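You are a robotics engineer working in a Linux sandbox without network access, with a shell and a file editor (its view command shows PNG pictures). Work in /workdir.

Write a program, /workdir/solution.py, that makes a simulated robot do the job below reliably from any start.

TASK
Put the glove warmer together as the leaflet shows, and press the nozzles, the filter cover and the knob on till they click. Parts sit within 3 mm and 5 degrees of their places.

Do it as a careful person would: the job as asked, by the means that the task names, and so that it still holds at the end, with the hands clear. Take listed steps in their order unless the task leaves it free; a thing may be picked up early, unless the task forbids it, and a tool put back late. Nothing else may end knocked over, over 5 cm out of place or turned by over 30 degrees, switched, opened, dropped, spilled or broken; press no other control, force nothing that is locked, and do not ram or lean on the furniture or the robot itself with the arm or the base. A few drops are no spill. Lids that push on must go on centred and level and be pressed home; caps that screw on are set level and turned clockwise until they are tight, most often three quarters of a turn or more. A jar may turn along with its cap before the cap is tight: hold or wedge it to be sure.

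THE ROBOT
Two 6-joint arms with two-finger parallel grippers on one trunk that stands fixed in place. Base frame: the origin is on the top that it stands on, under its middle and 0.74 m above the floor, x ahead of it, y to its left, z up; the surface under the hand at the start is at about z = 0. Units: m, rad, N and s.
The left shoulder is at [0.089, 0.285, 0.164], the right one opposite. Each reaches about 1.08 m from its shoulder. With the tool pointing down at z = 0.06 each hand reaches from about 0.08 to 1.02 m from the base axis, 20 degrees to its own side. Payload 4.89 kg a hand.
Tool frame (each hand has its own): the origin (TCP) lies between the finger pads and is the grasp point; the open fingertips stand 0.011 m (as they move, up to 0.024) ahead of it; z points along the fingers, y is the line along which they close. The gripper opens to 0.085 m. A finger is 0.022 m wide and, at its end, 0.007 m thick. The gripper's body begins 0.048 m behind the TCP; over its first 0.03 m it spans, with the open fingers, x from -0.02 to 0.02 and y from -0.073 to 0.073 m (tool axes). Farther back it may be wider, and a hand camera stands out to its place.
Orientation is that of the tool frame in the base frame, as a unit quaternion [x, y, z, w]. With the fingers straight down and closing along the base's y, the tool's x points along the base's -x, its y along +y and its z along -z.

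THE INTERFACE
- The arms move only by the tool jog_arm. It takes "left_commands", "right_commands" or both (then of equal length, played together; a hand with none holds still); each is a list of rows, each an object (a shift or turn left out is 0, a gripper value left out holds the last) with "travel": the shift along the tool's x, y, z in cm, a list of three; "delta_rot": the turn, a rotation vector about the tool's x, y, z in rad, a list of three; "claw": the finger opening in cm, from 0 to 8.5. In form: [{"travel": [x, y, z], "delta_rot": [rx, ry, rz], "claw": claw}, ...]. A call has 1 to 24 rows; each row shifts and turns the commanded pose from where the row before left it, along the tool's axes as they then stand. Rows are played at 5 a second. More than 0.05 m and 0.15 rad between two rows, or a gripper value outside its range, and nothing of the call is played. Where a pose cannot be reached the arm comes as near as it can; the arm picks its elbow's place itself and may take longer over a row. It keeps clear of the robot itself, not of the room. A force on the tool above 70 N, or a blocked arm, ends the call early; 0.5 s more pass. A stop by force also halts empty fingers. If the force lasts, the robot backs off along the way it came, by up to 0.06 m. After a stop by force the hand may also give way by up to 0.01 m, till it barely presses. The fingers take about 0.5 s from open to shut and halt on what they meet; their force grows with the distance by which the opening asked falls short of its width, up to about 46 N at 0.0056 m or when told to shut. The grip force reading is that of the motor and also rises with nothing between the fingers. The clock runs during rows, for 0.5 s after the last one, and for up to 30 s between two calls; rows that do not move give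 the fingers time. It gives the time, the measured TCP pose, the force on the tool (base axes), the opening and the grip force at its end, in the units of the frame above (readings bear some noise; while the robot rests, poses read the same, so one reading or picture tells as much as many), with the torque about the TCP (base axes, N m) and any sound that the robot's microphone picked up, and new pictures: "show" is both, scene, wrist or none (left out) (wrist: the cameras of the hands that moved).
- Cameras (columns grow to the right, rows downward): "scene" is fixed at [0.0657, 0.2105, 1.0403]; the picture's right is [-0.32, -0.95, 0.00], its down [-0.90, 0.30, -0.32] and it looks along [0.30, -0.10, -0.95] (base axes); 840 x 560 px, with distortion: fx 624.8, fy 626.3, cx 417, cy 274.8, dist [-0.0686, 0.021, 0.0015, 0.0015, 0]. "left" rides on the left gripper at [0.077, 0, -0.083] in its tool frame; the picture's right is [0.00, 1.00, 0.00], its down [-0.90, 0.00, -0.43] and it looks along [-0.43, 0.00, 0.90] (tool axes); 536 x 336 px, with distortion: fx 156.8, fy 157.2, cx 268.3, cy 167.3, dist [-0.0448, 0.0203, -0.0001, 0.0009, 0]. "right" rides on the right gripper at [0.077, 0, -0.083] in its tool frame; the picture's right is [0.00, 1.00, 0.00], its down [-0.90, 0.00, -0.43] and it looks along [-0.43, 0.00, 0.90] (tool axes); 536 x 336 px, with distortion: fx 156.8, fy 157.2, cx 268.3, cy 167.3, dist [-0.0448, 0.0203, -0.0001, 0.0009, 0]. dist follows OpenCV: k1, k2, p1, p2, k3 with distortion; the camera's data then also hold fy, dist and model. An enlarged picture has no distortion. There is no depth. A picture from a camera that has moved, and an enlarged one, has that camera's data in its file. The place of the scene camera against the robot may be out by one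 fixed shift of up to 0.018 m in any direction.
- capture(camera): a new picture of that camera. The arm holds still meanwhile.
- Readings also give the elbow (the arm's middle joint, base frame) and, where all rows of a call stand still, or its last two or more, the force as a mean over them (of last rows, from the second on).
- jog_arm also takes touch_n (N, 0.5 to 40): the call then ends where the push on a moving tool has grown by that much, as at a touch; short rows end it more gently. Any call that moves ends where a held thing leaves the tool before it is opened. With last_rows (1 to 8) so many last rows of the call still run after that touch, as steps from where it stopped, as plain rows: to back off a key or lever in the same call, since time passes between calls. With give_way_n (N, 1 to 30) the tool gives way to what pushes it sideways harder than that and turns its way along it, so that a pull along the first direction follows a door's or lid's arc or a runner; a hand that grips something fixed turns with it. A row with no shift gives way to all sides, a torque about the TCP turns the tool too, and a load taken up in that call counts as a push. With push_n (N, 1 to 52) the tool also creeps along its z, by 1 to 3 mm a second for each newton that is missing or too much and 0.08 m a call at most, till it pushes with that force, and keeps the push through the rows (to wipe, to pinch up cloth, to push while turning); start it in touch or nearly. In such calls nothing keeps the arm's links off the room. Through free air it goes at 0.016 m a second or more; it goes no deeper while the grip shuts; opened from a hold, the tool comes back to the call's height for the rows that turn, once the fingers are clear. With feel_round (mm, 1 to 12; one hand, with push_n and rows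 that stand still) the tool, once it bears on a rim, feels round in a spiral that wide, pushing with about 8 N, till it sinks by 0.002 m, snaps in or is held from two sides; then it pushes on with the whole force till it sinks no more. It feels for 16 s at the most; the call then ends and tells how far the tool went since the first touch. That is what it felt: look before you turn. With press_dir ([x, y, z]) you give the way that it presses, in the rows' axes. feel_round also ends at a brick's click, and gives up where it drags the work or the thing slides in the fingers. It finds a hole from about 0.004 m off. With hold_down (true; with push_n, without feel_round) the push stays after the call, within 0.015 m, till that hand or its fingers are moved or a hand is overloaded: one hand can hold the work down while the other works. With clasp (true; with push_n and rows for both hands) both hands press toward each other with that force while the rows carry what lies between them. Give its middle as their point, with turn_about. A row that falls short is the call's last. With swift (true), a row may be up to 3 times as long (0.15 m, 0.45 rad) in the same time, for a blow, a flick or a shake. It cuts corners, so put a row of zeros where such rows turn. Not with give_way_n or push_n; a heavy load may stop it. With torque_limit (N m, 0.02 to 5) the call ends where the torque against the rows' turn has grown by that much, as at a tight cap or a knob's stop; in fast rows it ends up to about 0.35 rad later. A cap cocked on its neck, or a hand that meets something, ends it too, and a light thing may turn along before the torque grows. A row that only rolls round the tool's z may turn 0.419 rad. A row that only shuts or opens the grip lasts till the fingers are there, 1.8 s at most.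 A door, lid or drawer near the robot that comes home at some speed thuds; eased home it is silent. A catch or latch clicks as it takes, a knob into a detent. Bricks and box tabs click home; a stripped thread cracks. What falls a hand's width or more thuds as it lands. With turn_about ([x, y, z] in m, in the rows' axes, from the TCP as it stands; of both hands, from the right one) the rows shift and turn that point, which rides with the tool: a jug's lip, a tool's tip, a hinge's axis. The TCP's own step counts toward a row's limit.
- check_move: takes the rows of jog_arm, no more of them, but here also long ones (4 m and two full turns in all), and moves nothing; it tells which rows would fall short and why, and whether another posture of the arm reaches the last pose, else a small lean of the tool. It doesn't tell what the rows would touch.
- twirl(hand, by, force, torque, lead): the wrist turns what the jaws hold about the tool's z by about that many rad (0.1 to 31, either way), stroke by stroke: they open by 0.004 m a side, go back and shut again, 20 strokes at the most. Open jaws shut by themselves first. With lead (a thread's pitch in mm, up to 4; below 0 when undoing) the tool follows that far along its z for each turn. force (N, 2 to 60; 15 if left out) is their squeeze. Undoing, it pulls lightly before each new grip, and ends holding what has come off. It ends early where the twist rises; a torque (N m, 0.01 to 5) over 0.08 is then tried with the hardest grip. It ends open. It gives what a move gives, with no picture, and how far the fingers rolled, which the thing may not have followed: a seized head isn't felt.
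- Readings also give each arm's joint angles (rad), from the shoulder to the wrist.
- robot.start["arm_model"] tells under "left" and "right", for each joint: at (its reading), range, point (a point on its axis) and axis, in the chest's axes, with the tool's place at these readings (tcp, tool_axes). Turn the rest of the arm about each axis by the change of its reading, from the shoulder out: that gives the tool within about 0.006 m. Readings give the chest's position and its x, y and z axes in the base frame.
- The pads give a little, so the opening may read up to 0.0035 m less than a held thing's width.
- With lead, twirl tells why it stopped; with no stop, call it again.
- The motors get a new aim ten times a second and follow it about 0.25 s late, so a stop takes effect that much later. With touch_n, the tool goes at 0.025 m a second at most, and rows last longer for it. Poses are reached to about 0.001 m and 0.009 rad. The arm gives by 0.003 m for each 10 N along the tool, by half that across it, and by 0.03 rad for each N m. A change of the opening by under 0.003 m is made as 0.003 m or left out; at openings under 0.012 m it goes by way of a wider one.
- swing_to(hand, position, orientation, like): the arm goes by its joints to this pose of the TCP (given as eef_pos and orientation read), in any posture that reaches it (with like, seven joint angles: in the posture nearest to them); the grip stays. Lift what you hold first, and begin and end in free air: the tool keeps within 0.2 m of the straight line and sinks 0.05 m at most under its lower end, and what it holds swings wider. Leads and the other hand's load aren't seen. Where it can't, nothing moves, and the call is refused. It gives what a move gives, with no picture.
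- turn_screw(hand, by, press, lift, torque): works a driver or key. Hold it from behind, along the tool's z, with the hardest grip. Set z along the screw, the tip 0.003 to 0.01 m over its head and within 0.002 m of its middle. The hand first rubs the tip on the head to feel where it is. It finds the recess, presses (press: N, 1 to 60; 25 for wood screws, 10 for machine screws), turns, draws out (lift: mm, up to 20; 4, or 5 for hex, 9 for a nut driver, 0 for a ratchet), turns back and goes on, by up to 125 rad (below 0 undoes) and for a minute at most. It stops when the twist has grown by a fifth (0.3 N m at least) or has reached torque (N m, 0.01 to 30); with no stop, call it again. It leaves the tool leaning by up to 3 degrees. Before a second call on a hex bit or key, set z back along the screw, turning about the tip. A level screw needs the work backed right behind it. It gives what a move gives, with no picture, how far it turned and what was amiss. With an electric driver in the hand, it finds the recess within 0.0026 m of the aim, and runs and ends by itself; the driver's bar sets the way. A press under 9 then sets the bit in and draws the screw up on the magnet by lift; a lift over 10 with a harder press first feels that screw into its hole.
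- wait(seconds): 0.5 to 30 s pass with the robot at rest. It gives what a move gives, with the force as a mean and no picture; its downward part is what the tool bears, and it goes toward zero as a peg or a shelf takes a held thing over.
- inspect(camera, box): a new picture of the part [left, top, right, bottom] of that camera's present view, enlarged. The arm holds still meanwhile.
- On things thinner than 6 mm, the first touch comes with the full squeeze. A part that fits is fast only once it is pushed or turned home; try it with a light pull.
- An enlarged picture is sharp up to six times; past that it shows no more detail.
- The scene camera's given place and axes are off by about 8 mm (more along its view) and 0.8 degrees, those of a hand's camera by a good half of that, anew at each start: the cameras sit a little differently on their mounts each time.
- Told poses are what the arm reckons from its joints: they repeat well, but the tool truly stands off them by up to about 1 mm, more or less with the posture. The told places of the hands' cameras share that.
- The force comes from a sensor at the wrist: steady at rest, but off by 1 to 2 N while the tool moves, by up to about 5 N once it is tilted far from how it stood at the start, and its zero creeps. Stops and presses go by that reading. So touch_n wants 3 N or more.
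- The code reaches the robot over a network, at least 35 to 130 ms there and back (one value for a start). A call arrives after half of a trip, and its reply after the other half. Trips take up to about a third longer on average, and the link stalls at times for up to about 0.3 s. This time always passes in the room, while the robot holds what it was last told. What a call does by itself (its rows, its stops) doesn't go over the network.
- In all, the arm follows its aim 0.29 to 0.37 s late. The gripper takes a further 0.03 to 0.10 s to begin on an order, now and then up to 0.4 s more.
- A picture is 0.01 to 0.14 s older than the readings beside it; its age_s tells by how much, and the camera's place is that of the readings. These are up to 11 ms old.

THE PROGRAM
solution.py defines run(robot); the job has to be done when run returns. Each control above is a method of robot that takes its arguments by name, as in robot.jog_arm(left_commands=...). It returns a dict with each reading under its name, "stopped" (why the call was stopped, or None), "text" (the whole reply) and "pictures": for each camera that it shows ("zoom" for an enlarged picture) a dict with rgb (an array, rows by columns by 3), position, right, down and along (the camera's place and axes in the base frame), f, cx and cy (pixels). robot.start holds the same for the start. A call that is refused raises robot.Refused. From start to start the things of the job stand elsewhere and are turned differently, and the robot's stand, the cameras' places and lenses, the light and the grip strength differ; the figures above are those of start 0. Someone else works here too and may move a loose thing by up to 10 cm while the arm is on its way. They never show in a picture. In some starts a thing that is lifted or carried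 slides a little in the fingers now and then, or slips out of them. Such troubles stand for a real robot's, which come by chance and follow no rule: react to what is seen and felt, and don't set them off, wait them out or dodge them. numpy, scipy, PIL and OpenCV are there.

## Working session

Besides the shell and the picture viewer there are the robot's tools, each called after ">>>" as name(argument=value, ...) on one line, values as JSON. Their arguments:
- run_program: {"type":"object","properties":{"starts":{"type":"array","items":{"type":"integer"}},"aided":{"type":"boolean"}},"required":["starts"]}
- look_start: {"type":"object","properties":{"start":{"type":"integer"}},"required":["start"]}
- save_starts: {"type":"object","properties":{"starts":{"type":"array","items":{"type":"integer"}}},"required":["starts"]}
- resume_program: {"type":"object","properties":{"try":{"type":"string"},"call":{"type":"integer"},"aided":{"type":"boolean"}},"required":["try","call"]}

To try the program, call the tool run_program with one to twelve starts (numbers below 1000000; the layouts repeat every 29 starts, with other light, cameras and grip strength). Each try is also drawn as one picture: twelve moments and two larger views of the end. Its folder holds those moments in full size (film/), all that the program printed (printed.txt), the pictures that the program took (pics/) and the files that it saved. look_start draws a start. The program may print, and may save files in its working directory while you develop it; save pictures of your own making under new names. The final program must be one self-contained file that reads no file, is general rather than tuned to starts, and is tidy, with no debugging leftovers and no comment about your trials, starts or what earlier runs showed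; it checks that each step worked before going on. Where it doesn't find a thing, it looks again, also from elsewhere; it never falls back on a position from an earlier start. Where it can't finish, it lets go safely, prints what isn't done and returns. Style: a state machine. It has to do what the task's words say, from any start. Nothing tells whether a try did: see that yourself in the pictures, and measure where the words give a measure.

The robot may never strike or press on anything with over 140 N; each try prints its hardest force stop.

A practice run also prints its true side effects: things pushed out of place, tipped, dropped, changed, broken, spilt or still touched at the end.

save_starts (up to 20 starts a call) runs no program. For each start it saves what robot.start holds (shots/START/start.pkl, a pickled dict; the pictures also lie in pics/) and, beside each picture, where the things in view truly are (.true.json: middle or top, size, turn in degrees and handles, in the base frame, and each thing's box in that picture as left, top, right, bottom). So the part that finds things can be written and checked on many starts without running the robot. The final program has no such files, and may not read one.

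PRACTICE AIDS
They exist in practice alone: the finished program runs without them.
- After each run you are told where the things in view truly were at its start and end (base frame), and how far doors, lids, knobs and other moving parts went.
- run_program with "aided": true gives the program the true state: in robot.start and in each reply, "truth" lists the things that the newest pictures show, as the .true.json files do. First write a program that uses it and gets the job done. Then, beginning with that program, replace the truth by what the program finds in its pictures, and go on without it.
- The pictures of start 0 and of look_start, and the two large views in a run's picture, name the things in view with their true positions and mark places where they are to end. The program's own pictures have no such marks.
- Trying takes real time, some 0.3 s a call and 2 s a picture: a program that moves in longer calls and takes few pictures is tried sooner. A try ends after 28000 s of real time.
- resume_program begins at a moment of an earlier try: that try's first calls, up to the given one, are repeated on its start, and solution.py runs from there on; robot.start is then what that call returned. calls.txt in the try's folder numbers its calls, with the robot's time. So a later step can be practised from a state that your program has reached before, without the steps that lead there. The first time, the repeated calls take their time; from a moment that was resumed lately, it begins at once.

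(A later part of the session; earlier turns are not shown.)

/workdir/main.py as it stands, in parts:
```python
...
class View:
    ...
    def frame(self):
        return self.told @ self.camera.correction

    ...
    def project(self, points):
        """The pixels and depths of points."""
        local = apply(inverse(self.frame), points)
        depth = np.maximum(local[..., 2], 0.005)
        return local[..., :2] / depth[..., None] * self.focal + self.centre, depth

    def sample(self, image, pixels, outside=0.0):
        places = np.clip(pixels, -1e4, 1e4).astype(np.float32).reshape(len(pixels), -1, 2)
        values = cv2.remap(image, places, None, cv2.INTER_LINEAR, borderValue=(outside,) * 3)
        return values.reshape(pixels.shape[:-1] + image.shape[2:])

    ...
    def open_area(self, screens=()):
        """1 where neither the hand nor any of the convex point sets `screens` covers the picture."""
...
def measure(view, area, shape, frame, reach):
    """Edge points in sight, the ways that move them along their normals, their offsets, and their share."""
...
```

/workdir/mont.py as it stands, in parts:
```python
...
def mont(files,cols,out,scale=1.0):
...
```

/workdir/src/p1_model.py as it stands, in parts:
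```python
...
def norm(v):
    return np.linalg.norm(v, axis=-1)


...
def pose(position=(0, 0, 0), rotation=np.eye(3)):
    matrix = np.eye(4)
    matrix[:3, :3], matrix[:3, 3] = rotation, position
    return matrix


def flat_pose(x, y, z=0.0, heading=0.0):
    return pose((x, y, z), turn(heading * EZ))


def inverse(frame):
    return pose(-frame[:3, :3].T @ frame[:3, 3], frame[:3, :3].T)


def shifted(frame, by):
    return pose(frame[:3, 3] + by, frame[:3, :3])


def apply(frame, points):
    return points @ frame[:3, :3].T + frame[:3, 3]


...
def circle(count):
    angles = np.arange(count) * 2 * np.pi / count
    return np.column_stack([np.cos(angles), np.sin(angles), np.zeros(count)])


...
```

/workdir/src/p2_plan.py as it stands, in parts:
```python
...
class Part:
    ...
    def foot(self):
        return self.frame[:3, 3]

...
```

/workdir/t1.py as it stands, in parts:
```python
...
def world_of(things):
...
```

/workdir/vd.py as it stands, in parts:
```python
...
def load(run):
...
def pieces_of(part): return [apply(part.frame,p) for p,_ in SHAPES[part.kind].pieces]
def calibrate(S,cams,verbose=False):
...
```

```bash
cd /workdir; cat vd.py; cat an7.py; cat an9.py; cat sv.py; cat mont.py; ls runs; ls runs/014_start8 runs/014_start8/pics | head -80; nproc; free -g
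```

```text
import glob
from t1 import *
from mont import mont
COL=dict(wood=(60,110,160),white=(255,255,255),dark=(70,70,70),yellow=(0,255,255),orange=(0,110,255),red=(0,0,255),teal=(160,160,0),blue=(255,0,0))
def load(run):
    S=pickle.load(open(f'/workdir/runs/{run}/shots.pkl','rb'))
    if isinstance(S,dict): S,cams=S['shots'],{h:Camera(c.mount,c.lens) for h,c in S['cams'].items()}
    else:
        st=pickle.load(open(f'/workdir/shots/{run.split("start")[1]}/start.pkl','rb'))
        cams={h:Camera(inverse(pose(st[h+'_eef_pos'],Rotation.from_quat(st[h+'_orientation']).as_matrix()))@told_frame(st['pictures'][h]),st['pictures'][h]) for h in HANDS}
        for h in HANDS: s=[s for s in S if s['tag']=='survey2' and s['hand']==h][0]; View(cams[h],s['pic'],s['gap'])
    for s in S: v=s['view']=View(cams[s['hand']],s['pic'],s['gap']); v.hand=s['hand']
    return S,cams
def classes(v):
    im=sum(v.mask(k)[...,None]*np.array(c) for k,c in COL.items())
    return np.clip(im,0,255).astype('u1')
def draw(v,shape=None,frame=None,area=None,reach=.0012,im=None):
    im=np.ascontiguousarray((255*(v.rgb[...,::-1]/255)**.8).astype('u1')) if im is None else im
    area=v.open_area() if area is None else area
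    cv2.drawContours(im,cv2.findContours(area.astype('u1'),cv2.RETR_LIST,cv2.CHAIN_APPROX_NONE)[0],-1,(255,255,0),1)
    if shape:
        P,W,o,_=measure(v,area,shape,frame,reach)
        for p,e in zip(v.project(P)[0],o): cv2.circle(im,tuple((p*16).round().astype(int)),20,(0,0,255) if np.isnan(e) else (0,255,0) if abs(e)<.0005 else (255,0,255),-1,cv2.LINE_AA,4)
    return im
def pieces_of(part): return [apply(part.frame,p) for p,_ in SHAPES[part.kind].pieces]
def calibrate(S,cams,verbose=False):
    for h in HANDS:
        ss=[s for s in S if s['hand']==h and s['tag'] in('survey2','heldwide','held','after') and (s.get('step') or 0)<8 and world_of(s['truth']).base is not None]
        b=world_of(ss[0]['truth']).base
        V=[s['view'] for s in ss]; A=[s['view'].open_area([p for q in world_of(s['truth']).parts for p in pieces_of(q)]) for s in ss]
        f=fit(V,BASE_SHAPE,b,b,(.0004,.0004,0,0,0,.005),.008,A,(.005,)*3+(.01,)*3)
        if verbose: print(h,len(V),round(f.support,2),((inverse(b)@f.frame)[:3,3]*1000).round(1),(cams[h].correction[:3,3]*1000).round(1),np.degrees(rotvec_of(cams[h].correction[:3,:3])).round(2))
    return f.frame
from vd import *
import sys,collections
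R=collections.defaultdict(list);E=collections.defaultdict(list);ims=[]
for r in ('011_start4','013_start1','013_start3','013_start5','013_start6','013_start2'):
    S,c=load(r); calibrate(S,c)
    for s in S:
        if s['tag'] not in('pre','after'): continue
        k=STEPS[s['step']].kind; v=s['view']; w=world_of(s['truth'])
        ps=[p for p in w.parts if p.kind is k]
        if not ps: continue
        p=min(ps,key=lambda p:norm(p.foot[:2]-s['tool'][:2,3]))
        if s['tag']=='after' and (k in TUBES or k is FILTER or k is TRAY): continue
        area=v.open_area([x for q in w.parts if q is not p and norm(q.middle-v.eye)<norm(p.middle-v.eye) for x in pieces_of(q)])
        f=fit([v],SHAPES[k],shifted(p.frame,vec(.002,-.002,0)),pose(p.middle),(.01,.01,0,0,0,.1*(k is TRAY)),.006,[area])
        E[k.name+s['tag']].append((*((f.frame-p.frame)[:2,3]*1000),f.support))
        P,W,o,_=measure(v,area,SHAPES[k],f.frame,.0024); L=apply(inverse(f.frame),P)
        for l,e,wv in zip(L,o,W):
            if np.isfinite(e): R[k.name].append((round(np.hypot(*l[:2])*1000) if k is not TRAY else 0,round(l[2]*200)*5 if k not in TUBES else round((l[2]-k.height)*100)*10 if l[2]>k.height-.03 or l[2]<.004 else -50,e*1000))
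        if r=='013_start3' and s['tag']=='pre' and s['step'] in(0,1,2,3,4,7,8,10,11): ims.append(draw(v,SHAPES[k],f.frame,area))
for k,e in E.items(): e=np.array(e); print(k,len(e),'rms',np.sqrt((e[:,:2]**2).mean()).round(2),'max',abs(e[:,:2]).max().round(1),'sup',e[:,2].min().round(2),e[:,2].mean().round(2))
for k,r in R.items():
    r=np.array(r); print(k,[(int(a),int(b),float(np.median(r[(r[:,0]==a)&(r[:,1]==b),2]).round(2))) for a,b in np.unique(r[:,:2],axis=0) if ((r[:,0]==a)&(r[:,1]==b)).sum()>12])
mont(ims,3,'w/a.png',1)
from vd import *
for r in ('014_start8','014_start27'):
    S,c=load(r); V=[s['view'] for s in S if s['tag'] in('over','wide')]; A=[v.open_area() for v in V]
    w=world_of([t for s in S for t in s['truth']])
    def err(f,g): d=inverse(g)@f; return (d[:3,3]*1000).round(1),np.degrees(rotvec_of(d[:3,:3])).round(2)
    t=time.time(); M=TableMap(V,A)
    B=M.search(base_cues(),np.radians(np.arange(0,360,4)),2,.05,.1); print([(err(f,w.base),s) for f,s in B],time.time()-t)
    L=M.search(leaflet_cues(),np.radians(np.arange(-130,-49,2)),2,.05,.1); print([(err(f,w.leaflet),s) for f,s in L],time.time()-t)
    b=fit(V,BASE_SHAPE,B[0][0],B[0][0],(.01,.01,0,0,0,.05),.012,A,(.005,)*3+(.01,)*3); print(err(b.frame,w.base),b[1:],err(c['right'].correction,pose()))
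    for h in ('right','left'):
        c[h].correction=pose(); U=[s['view'] for s in S if s['tag']=='base' and s['hand']==h]
        t=time.time(); f=fit(U,BASE_SHAPE,b.frame,b.frame,(.01,.01,0,0,0,.05),.012,None,(.005,)*3+(.01,)*3); print(h,err(f.frame,w.base),f[1:],err(c[h].correction,pose()),time.time()-t)
        for u in U: g=fit([u],BASE_SHAPE,f.frame,f.frame,(.002,.002,.002,0,0,.01),.002); print('   ',err(g.frame,f.frame),np.round(g[1:],2))
    l=fit(V,LEAFLET_SHAPE,L[0][0],L[0][0],(.02,.02,0,0,0,.05),.015,A); print(err(l.frame,w.leaflet),l[1:])
ims=[draw(v,LEAFLET_SHAPE,l.frame,reach=.006) for v in V]+[draw(u,BASE_SHAPE,f.frame) for u in U]
mont(ims,3,'w/a.png',1)
import sys,pickle,cv2
from mont import mont
S=pickle.load(open(sys.argv[1],'rb'))
if len(sys.argv)<3:
    print([(i,s['tag'],s.get('step')) for i,s in enumerate(S)])
else:
    ids=[int(a) for a in sys.argv[4:]]
    mont([S[i]['pic']['rgb'][...,::-1].copy() for i in ids],int(sys.argv[2]),'w/a.png',float(sys.argv[3]))
import sys,cv2,numpy as np
def mont(files,cols,out,scale=1.0):
    ims=[cv2.imread(f) if isinstance(f,str) else f for f in files]
    ims=[cv2.resize(i,None,fx=scale,fy=scale,interpolation=cv2.INTER_AREA if scale<1 else cv2.INTER_CUBIC) for i in ims]
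    h=max(i.shape[0] for i in ims);w=max(i.shape[1] for i in ims)
    rows=(len(ims)+cols-1)//cols
    M=np.zeros((rows*h,cols*w,3),np.uint8)
    for k,i in enumerate(ims):
        M[k//cols*h:k//cols*h+i.shape[0],k%cols*w:k%cols*w+i.shape[1]]=i
    cv2.imwrite(out,M)
if __name__=='__main__':
    mont(sys.argv[4:],int(sys.argv[2]),sys.argv[1],float(sys.argv[3]))
003_start1
004_start4
005_start4
006_start4
007_start7
008_start19
009_start4
010_start19
010_start20
010_start4
010_start8
011_start4
012_start4
013_start0
013_start1
013_start2
013_start3
013_start5
013_start6
014_start27
014_start8
runs/014_start8:
calls.txt
film
film.png
pics
printed.txt
shots.pkl
solution.py

runs/014_start8/pics:
000_left.json
000_left.png
000_right.json
000_right.png
000_scene.json
000_scene.png
008_zoom.json
008_zoom.png
012_zoom.json
012_zoom.png
015_zoom.json
015_zoom.png
016_zoom.json
016_zoom.png
020_zoom.json
020_zoom.png
021_zoom.json
021_zoom.png
025_zoom.json
025_zoom.png
026_zoom.json
026_zoom.png
034_zoom.json
034_zoom.png
038_zoom.json
038_zoom.png
042_zoom.json
042_zoom.png
045_zoom.json
045_zoom.png
050_zoom.json
050_zoom.png
055_zoom.json
055_zoom.png
060_zoom.json
060_zoom.png
065_zoom.json
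065_zoom.png
069_zoom.json
069_zoom.png
073_zoom.json
073_zoom.png
077_zoom.json
077_zoom.png
081_zoom.json
081_zoom.png
087_zoom.json
087_zoom.png
091_zoom.json
091_zoom.png
094_zoom.json
094_zoom.png
098_zoom.json
098_zoom.png
2
               total        used        free      shared  buff/cache   available
Mem:               3           0           3           0           0           3
Swap:              0           0           0
```

View /workdir/start0/pics/000_scene.png

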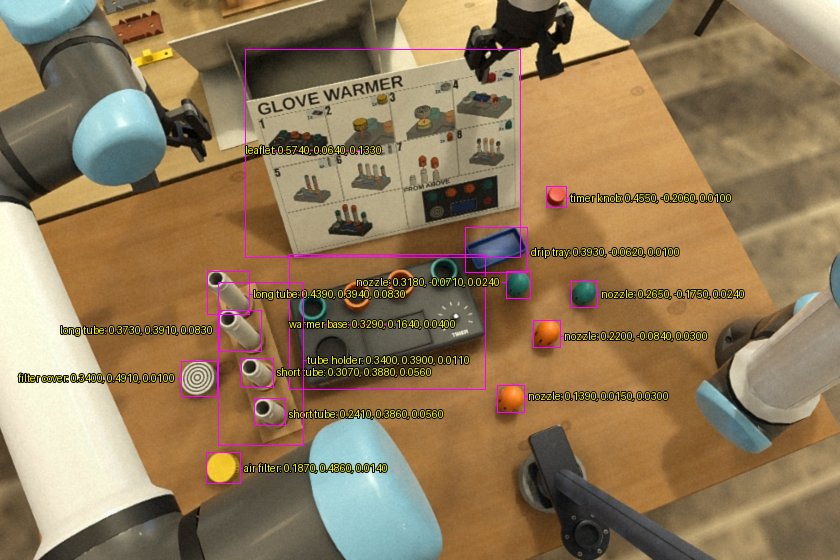

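```bash
cd /workdir; python sv.py runs/014_start8/shots.pkl 2>&1 | tail -3; cat > sv.py <<'E'
import sys,pickle,cv2
from mont import mont
import main,sys
sys.modules['__main__'].__dict__.update({k:v for k,v in vars(main).items() if not k.startswith('__')})
S=pickle.load(open(sys.argv[1],'rb'))
if isinstance(S,dict): S=S['shots']
if len(sys.argv)<3:
    print([(i,s['tag'],s.get('step')) for i,s in enumerate(S)])
else:
    ids=[int(a) for a in sys.argv[4:]]
    mont([S[i]['pic']['rgb'][...,::-1].copy() for i in ids],int(sys.argv[2]),'w/a.png',float(sys.argv[3]))
E
python sv.py runs/014_start8/shots.pkl; python sv.py runs/014_start27/shots.pkl; python sv.py runs/014_start8/shots.pkl 3 1 0 1 2 3 4 5 6 7 8 9 10 11
```

```text
    print([(i,s['tag'],s.get('step')) for i,s in enumerate(S)])
              ~^^^^^^^
TypeError: string indices must be integers, not 'str'
[(0, 'over', None), (1, 'over', None), (2, 'over', None), (3, 'wide', None), (4, 'over', None), (5, 'wide', None), (6, 'over', None), (7, 'over', None), (8, 'base', None), (9, 'base', None), (10, 'base', None), (11, 'base', None), (12, 'timer knob', None), (13, 'timer knob', None), (14, 'drip tray', None), (15, 'drip tray', None), (16, 'orange nozzle', None), (17, 'orange nozzle', None), (18, 'teal nozzle', None), (19, 'teal nozzle', None), (20, 'base', None), (21, 'base', None), (22, 'base', None), (23, 'base', None)]
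[(0, 'over', None), (1, 'over', None), (2, 'over', None), (3, 'wide', None), (4, 'over', None), (5, 'wide', None), (6, 'over', None), (7, 'over', None), (8, 'base', None), (9, 'base', None), (10, 'base', None), (11, 'base', None), (12, 'timer knob', None), (13, 'timer knob', None), (14, 'drip tray', None), (15, 'drip tray', None), (16, 'orange nozzle', None), (17, 'orange nozzle', None), (18, 'teal nozzle', None), (19, 'teal nozzle', None), (20, 'base', None), (21, 'base', None), (22, 'base', None), (23, 'base', None)]
```

View /workdir/w/a.png

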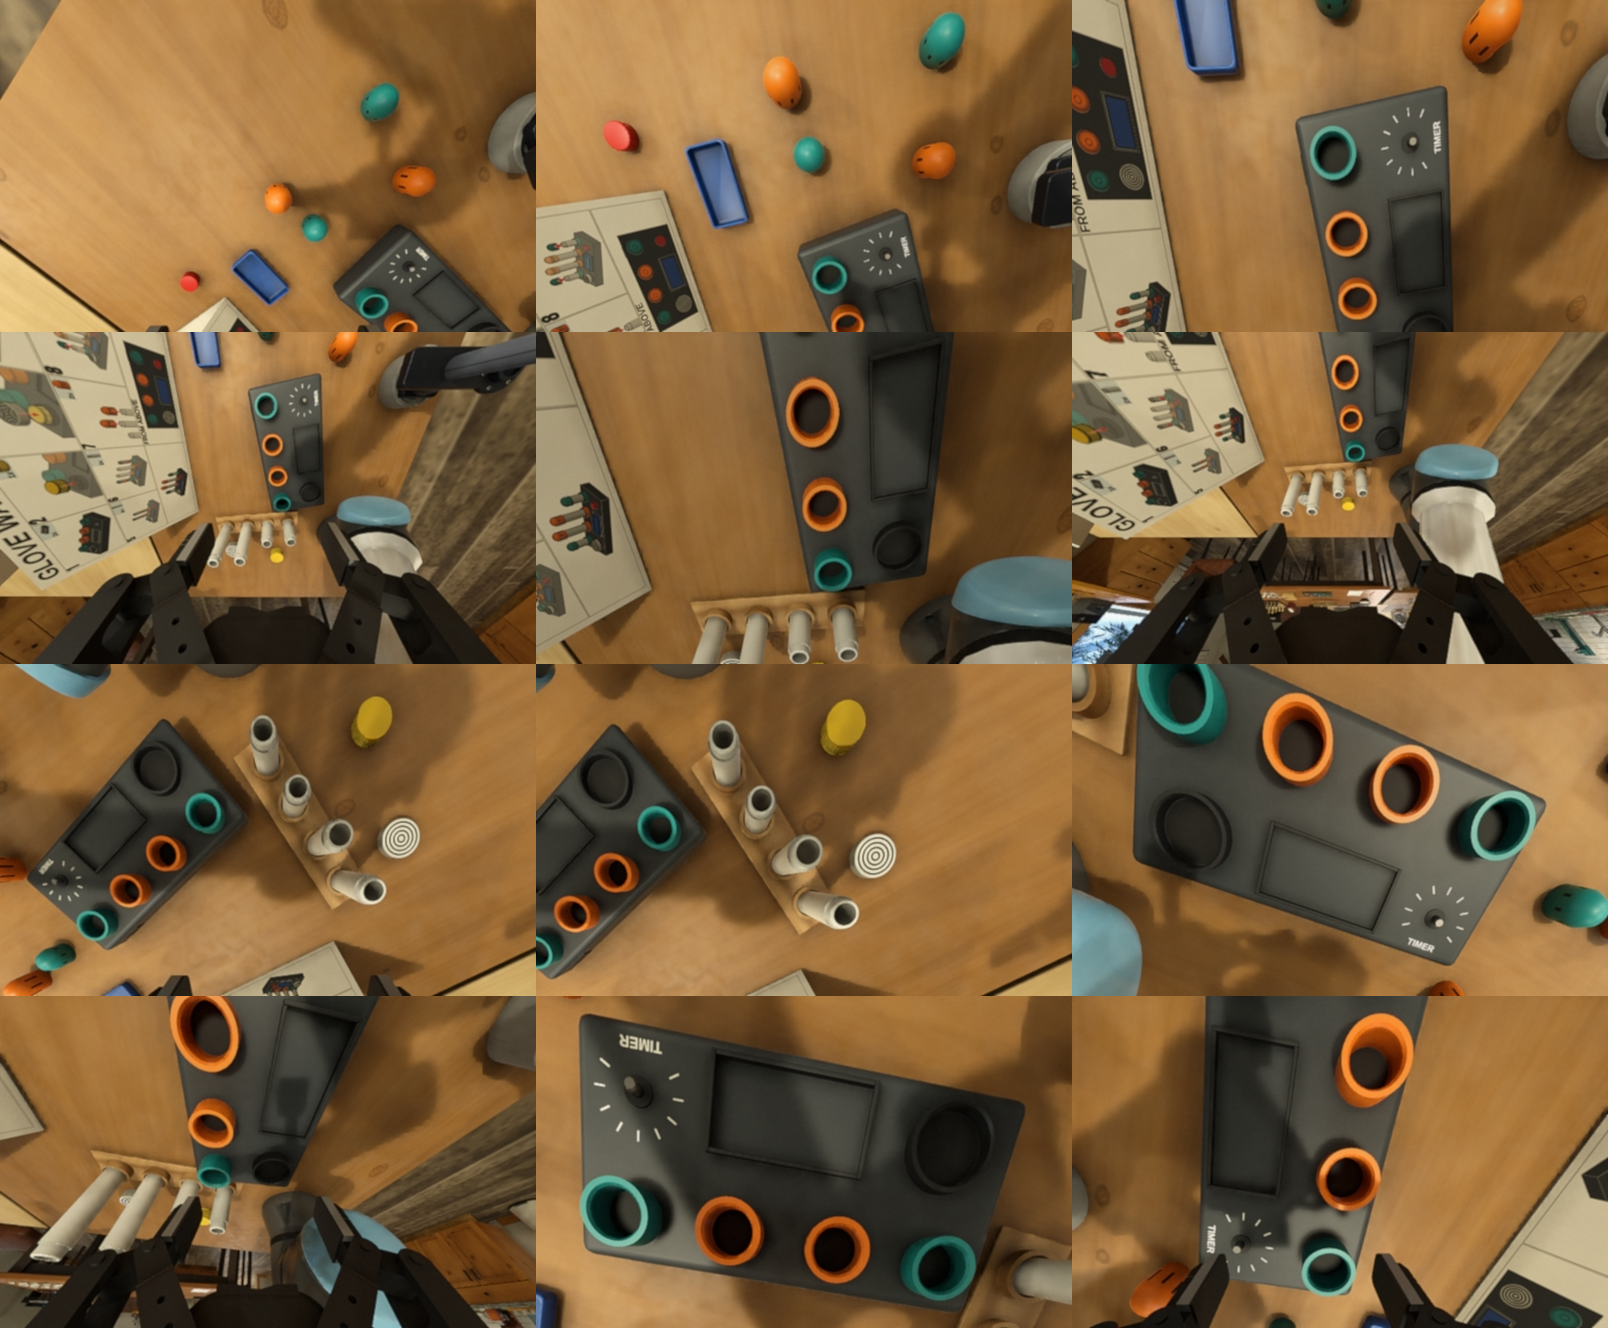

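```bash
cd /workdir; python sv.py runs/014_start8/shots.pkl 3 1 12 13 14 15 16 17 18 19 20
```

```text
(no output)
```

View /workdir/w/a.png

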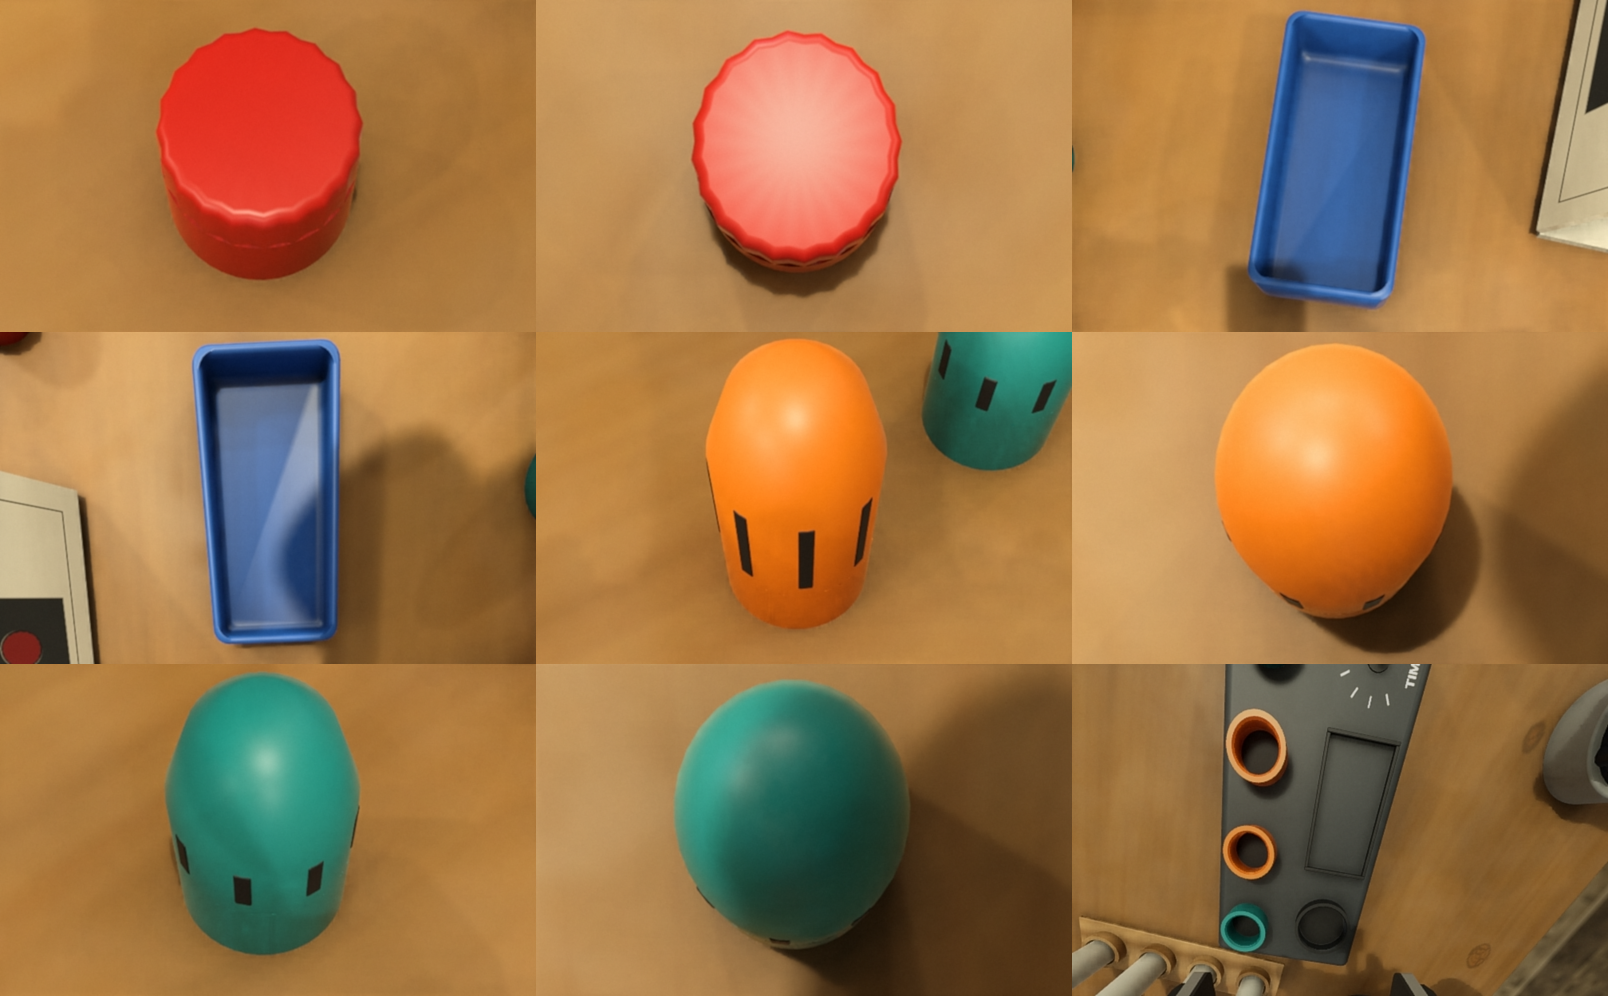

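```bash
cd /workdir; cat > an10.py <<'E'
from vd import *
import collections
R=collections.defaultdict(list)
def note(k,v,p,area):
    f=fit([v],SHAPES[k],p.frame,pose(p.middle),(.001,.001,0,0,0,.02*(k is TRAY)),.004,[area])
    P,W,o,_=measure(v,area,SHAPES[k],f.frame,.0026); L=apply(inverse(f.frame),P); n=norm(W); N=W@f.frame[:3,:3]/n[:,None]
    for l,e,nn,s in zip(L,o,N,n):
        if np.isfinite(e): R[k.name].append((np.degrees(np.arcsin(nn[2])),l@nn+e/s,e/s,l[2]))
for r in ('014_start8','014_start27'):
    S,c=load(r); w=world_of([t for s in S for t in s['truth']])
    for h in HANDS:
        U=[s['view'] for s in S if s['tag']=='base' and s['hand']==h]
        f=fit(U,BASE_SHAPE,w.base,w.base,(.0005,.0005,0,0,0,.003),.012,None,(.005,)*3+(.01,)*3)
    for s in S:
        ps=[p for p in w.parts if p.kind.name==s['tag']]
        if ps:
            v=s['view']; p=min(ps,key=lambda p:norm(v.project(p.middle)[0]-(268,166))); note(p.kind,v,p,v.open_area())
for r in ('011_start4','013_start1','013_start3','013_start5','013_start6','013_start2'):
    S,c=load(r); calibrate(S,c)
    for s in S:
        if s['tag'] not in('pre','after'): continue
        k=STEPS[s['step']].kind; v=s['view']; w=world_of(s['truth'])
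        ps=[p for p in w.parts if p.kind is k]
        if not ps or k in TUBES: continue
        p=min(ps,key=lambda p:norm(p.foot[:2]-s['tool'][:2,3]))
        if s['tag']=='after' and (k is FILTER or k is TRAY): continue
        note(k,v,p,v.open_area([x for q in w.parts if q is not p and norm(q.middle-v.eye)<norm(p.middle-v.eye) for x in pieces_of(q)]))
for k,r in R.items():
    r=np.array(r); b=np.round(r[:,0]/8)*8
    print(k,' '.join(f'{a:.0f}:{np.median(r[b==a,2])*1000:.1f}' for a in np.unique(b) if (b==a).sum()>5))
E
python an10.py
```

```text
timer knob -24:-0.2 -16:-0.2 -8:-0.1 -0:-0.2 8:-0.5 16:-0.6 24:-0.8 32:-0.8 40:-0.7
drip tray -8:-0.1 0:-0.1 8:-0.2 16:-0.3 24:-0.1 32:0.0 40:-1.2 48:-1.6
orange nozzle -24:0.1 -16:0.1 -8:0.0 0:0.0 8:0.5 16:0.1 24:0.2 32:0.8 40:1.1 48:0.7
teal nozzle -32:0.1 -24:0.2 -16:0.2 -8:0.1 -0:-0.0 8:0.4 16:-0.0 24:0.0 32:0.5 40:0.8 48:0.5
air filter -8:-0.4 0:-0.2 8:-0.2 16:-0.2 24:-0.3
filter cover -8:-0.0 -0:-0.1 8:-0.3 16:-0.4 24:-0.5 32:-0.5
```

```bash
cd /workdir; python sv.py runs/013_start3/shots.pkl | cut -c1-1500
```

```text
[(0, 'survey', None), (1, 'survey2', None), (2, 'survey', None), (3, 'survey2', None), (4, 'wide', 0), (5, 'pre', 0), (6, 'heldwide', 0), (7, 'held', 0), (8, 'after', 0), (9, 'wide', 1), (10, 'pre', 1), (11, 'heldwide', 1), (12, 'held', 1), (13, 'after', 1), (14, 'wide', 2), (15, 'pre', 2), (16, 'heldwide', 2), (17, 'held', 2), (18, 'after', 2), (19, 'wide', 3), (20, 'pre', 3), (21, 'heldwide', 3), (22, 'held', 3), (23, 'after', 3), (24, 'wide', 4), (25, 'pre', 4), (26, 'heldwide', 4), (27, 'held', 4), (28, 'after', 4), (29, 'wide', 5), (30, 'pre', 5), (31, 'heldwide', 5), (32, 'held', 5), (33, 'after', 5), (34, 'wide', 6), (35, 'pre', 6), (36, 'heldwide', 6), (37, 'held', 6), (38, 'after', 6), (39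, 'wide', 7), (40, 'pre', 7), (41, 'heldwide', 7), (42, 'held', 7), (43, 'after', 7), (44, 'wide', 8), (45, 'pre', 8), (46, 'heldwide', 8), (47, 'held', 8), (48, 'after', 8), (49, 'wide', 9), (50, 'pre', 9), (51, 'heldwide', 9), (52, 'held', 9), (53, 'after', 9), (54, 'wide', 10), (55, 'pre', 10), (56, 'heldwide', 10), (57, 'held', 10), (58, 'after', 10), (59, 'wide', 11), (60, 'pre', 11), (61, 'heldwide', 11), (62, 'held', 11), (63, 'after', 11)]
```

```bash
cd /workdir; python sv.py runs/013_start3/shots.pkl 4 .8 5 7 10 12 17 22 25 27 28 35 37 45 46 47 48 57
```

```text
(no output)
```

View /workdir/w/a.png

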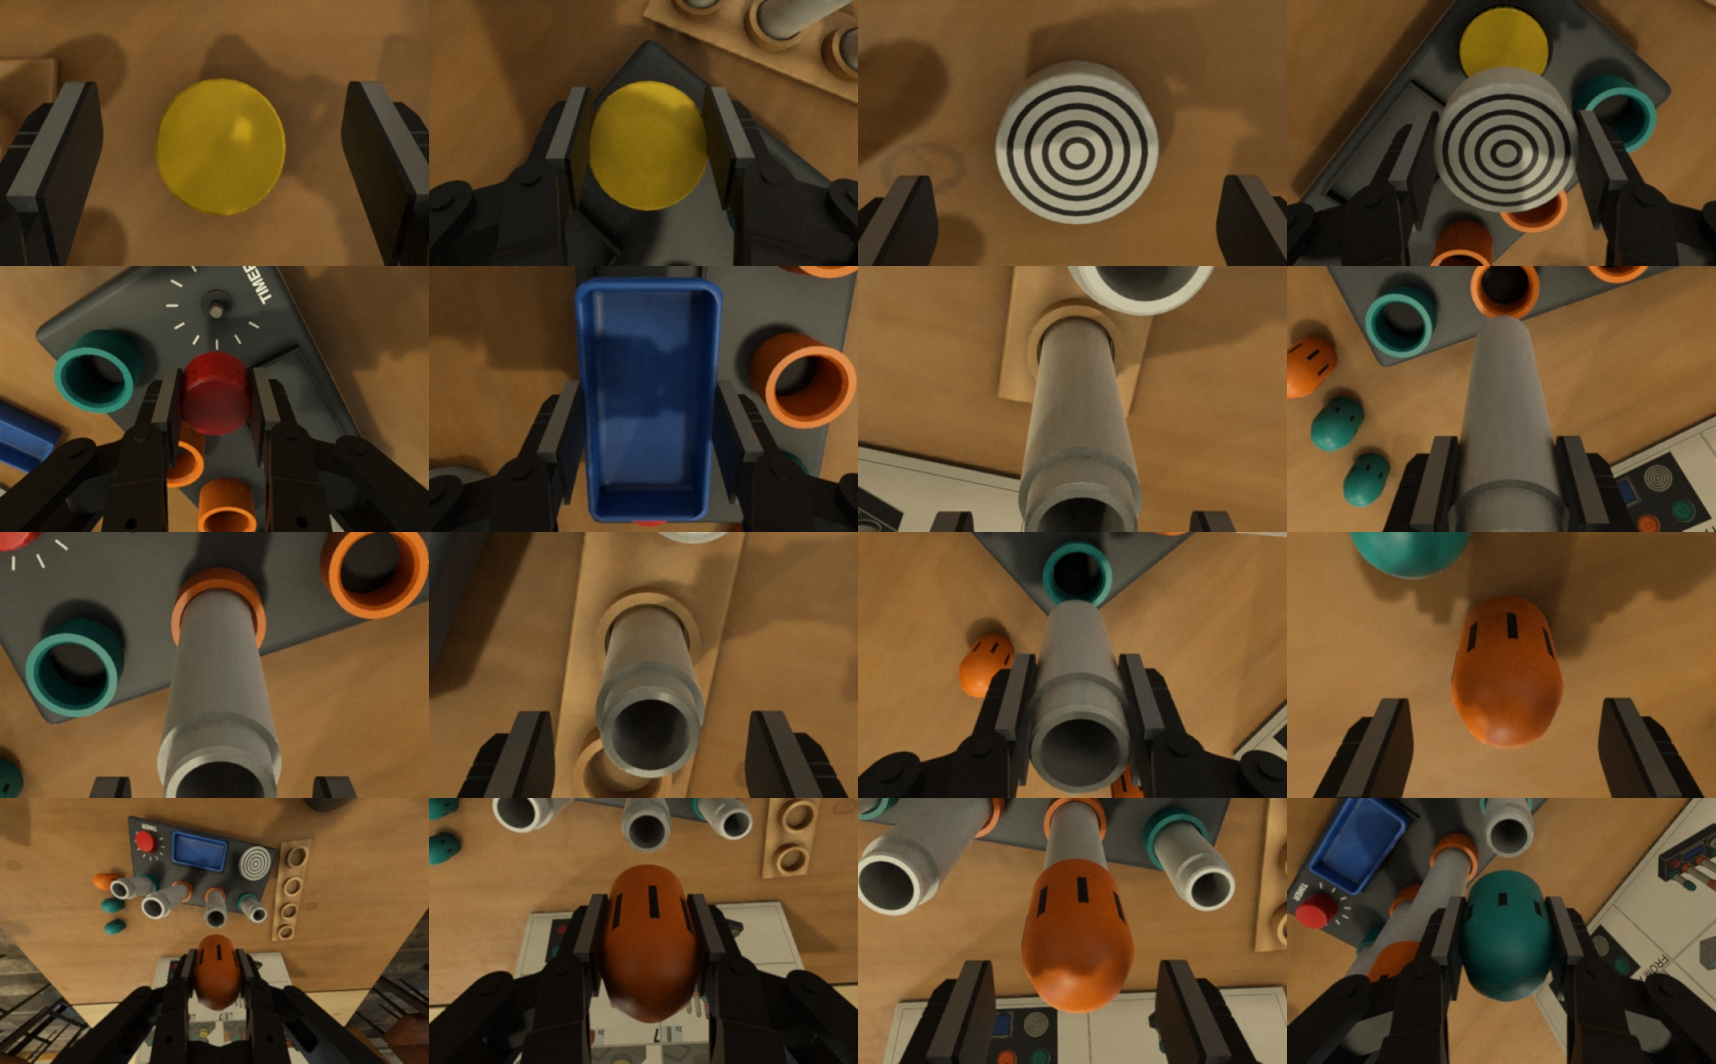

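```bash
cd /workdir; cat > an11.py <<'E'
from vd import *
def rect(v,frame,half,n=400):
    g=np.linspace(-half,half,n); P=np.stack(np.meshgrid(g,-g,[0.]),-1)[:,:,0]
    im=v.sample(v.rgb,v.project(apply(frame,P))[0]); return np.ascontiguousarray((255*(im[...,::-1]/255)**.7).astype('u1'))
def rings(im,half,rs,n=400):
    for r in rs: cv2.circle(im,((n-1)*8,(n-1)*8),int(r/half*(n-1)/2*16),(0,0,255),1,cv2.LINE_AA,4)
    return im
ims=[]
S,c=load('013_start3'); b=calibrate(S,c,True)
for i,k,z,rs in ((10,COVER,.02,(.028,)),(35,SHORT_TUBE,.099,(.0098,.0128)),(35,SHORT_TUBE,.085,(.016,)),(46,LONG_TUBE,.154,(.0098,.0128)),(47,LONG_TUBE,.154,(.0098,.0128)),(47,LONG_TUBE,.14,(.016,))):
    s=S[i];v=s['view'];w=world_of(s['truth']); p=min([p for p in w.parts if p.kind is k],key=lambda p:norm(v.project(p.foot+z*EZ)[0]-(268,166)))
    if i==47: p=min([p for p in w.parts if p.kind is k],key=lambda p:v.project(p.foot+z*EZ)[0][0])
    half=.03 if k is COVER else .02
    im=rect(v,shifted(p.frame,z*EZ),half)
    if k is COVER:
        g=im.mean(2); print([np.round(np.where(np.diff((x>x[100:300].mean()).astype(int)))[0]*60/399-30+.075,1) for x in (g[200],g[:,200])])
    ims.append(rings(im,half,rs))
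S,c=load('014_start8'); w=world_of([t for s in S for t in s['truth']])
U=[s['view'] for s in S if s['tag']=='base' and s['hand']=='right']
f=fit(U,BASE_SHAPE,w.base,w.base,(.0005,.0005,0,0,0,.003),.012,None,(.005,)*3+(.01,)*3)
for u in (U[0],U[2]):
    ims.append(rings(rect(u,f.frame@flat_pose(*SHAFT,DECK),.04),.04,(.0221,.0287)))
    for m in BASE_SHAPE.marks[:,0]: cv2.circle(ims[-1],(int(((m[0]-SHAFT[0])/.04+1)*199.5),int((1-(m[1]-SHAFT[1])/.04)*199.5)),1,(255,0,0),-1)
for u in (U[0],U[2]):
    ims.append(rings(rect(u,f.frame@flat_pose(*SOCKETS[2],SOCKET_TOP),.03),.03,(SOCKET_OUTER,SOCKET_INNER)))
    ims.append(rings(rect(u,f.frame@flat_pose(*WELL,WELL_TOP),.04),.04,(WELL_OUTER,WELL_INNER)))
mont(ims,4,'w/a.png',1)
E
python an11.py
```

```text
left 22 0.81 [-1.1  0.   0. ] [-1.5 -1.6  8.6] [ 0.09  0.44 -0.17]
right 4 0.89 [-0.7  0.2  0. ] [ 1.4 -0.9 -3.5] [-0.29  0.1   0.28]
[array([-28.4, -25.1, -22.7, -19.1, -16.7, -13.2, -10.7,  -7.1,  -4.7,
         2.9,   5.3,   8.7,  11.3,  14.7,  17.3,  20.8,  23.3,  26.6]), array([-27.4, -24.4, -22. , -18.3, -15.9, -12.3,  -9.9,  -6.3,  -3.9,
         3.5,   6. ,   9.3,  12. ,  15.3,  18. ,  21.4,  24.1,  27.5])]
```

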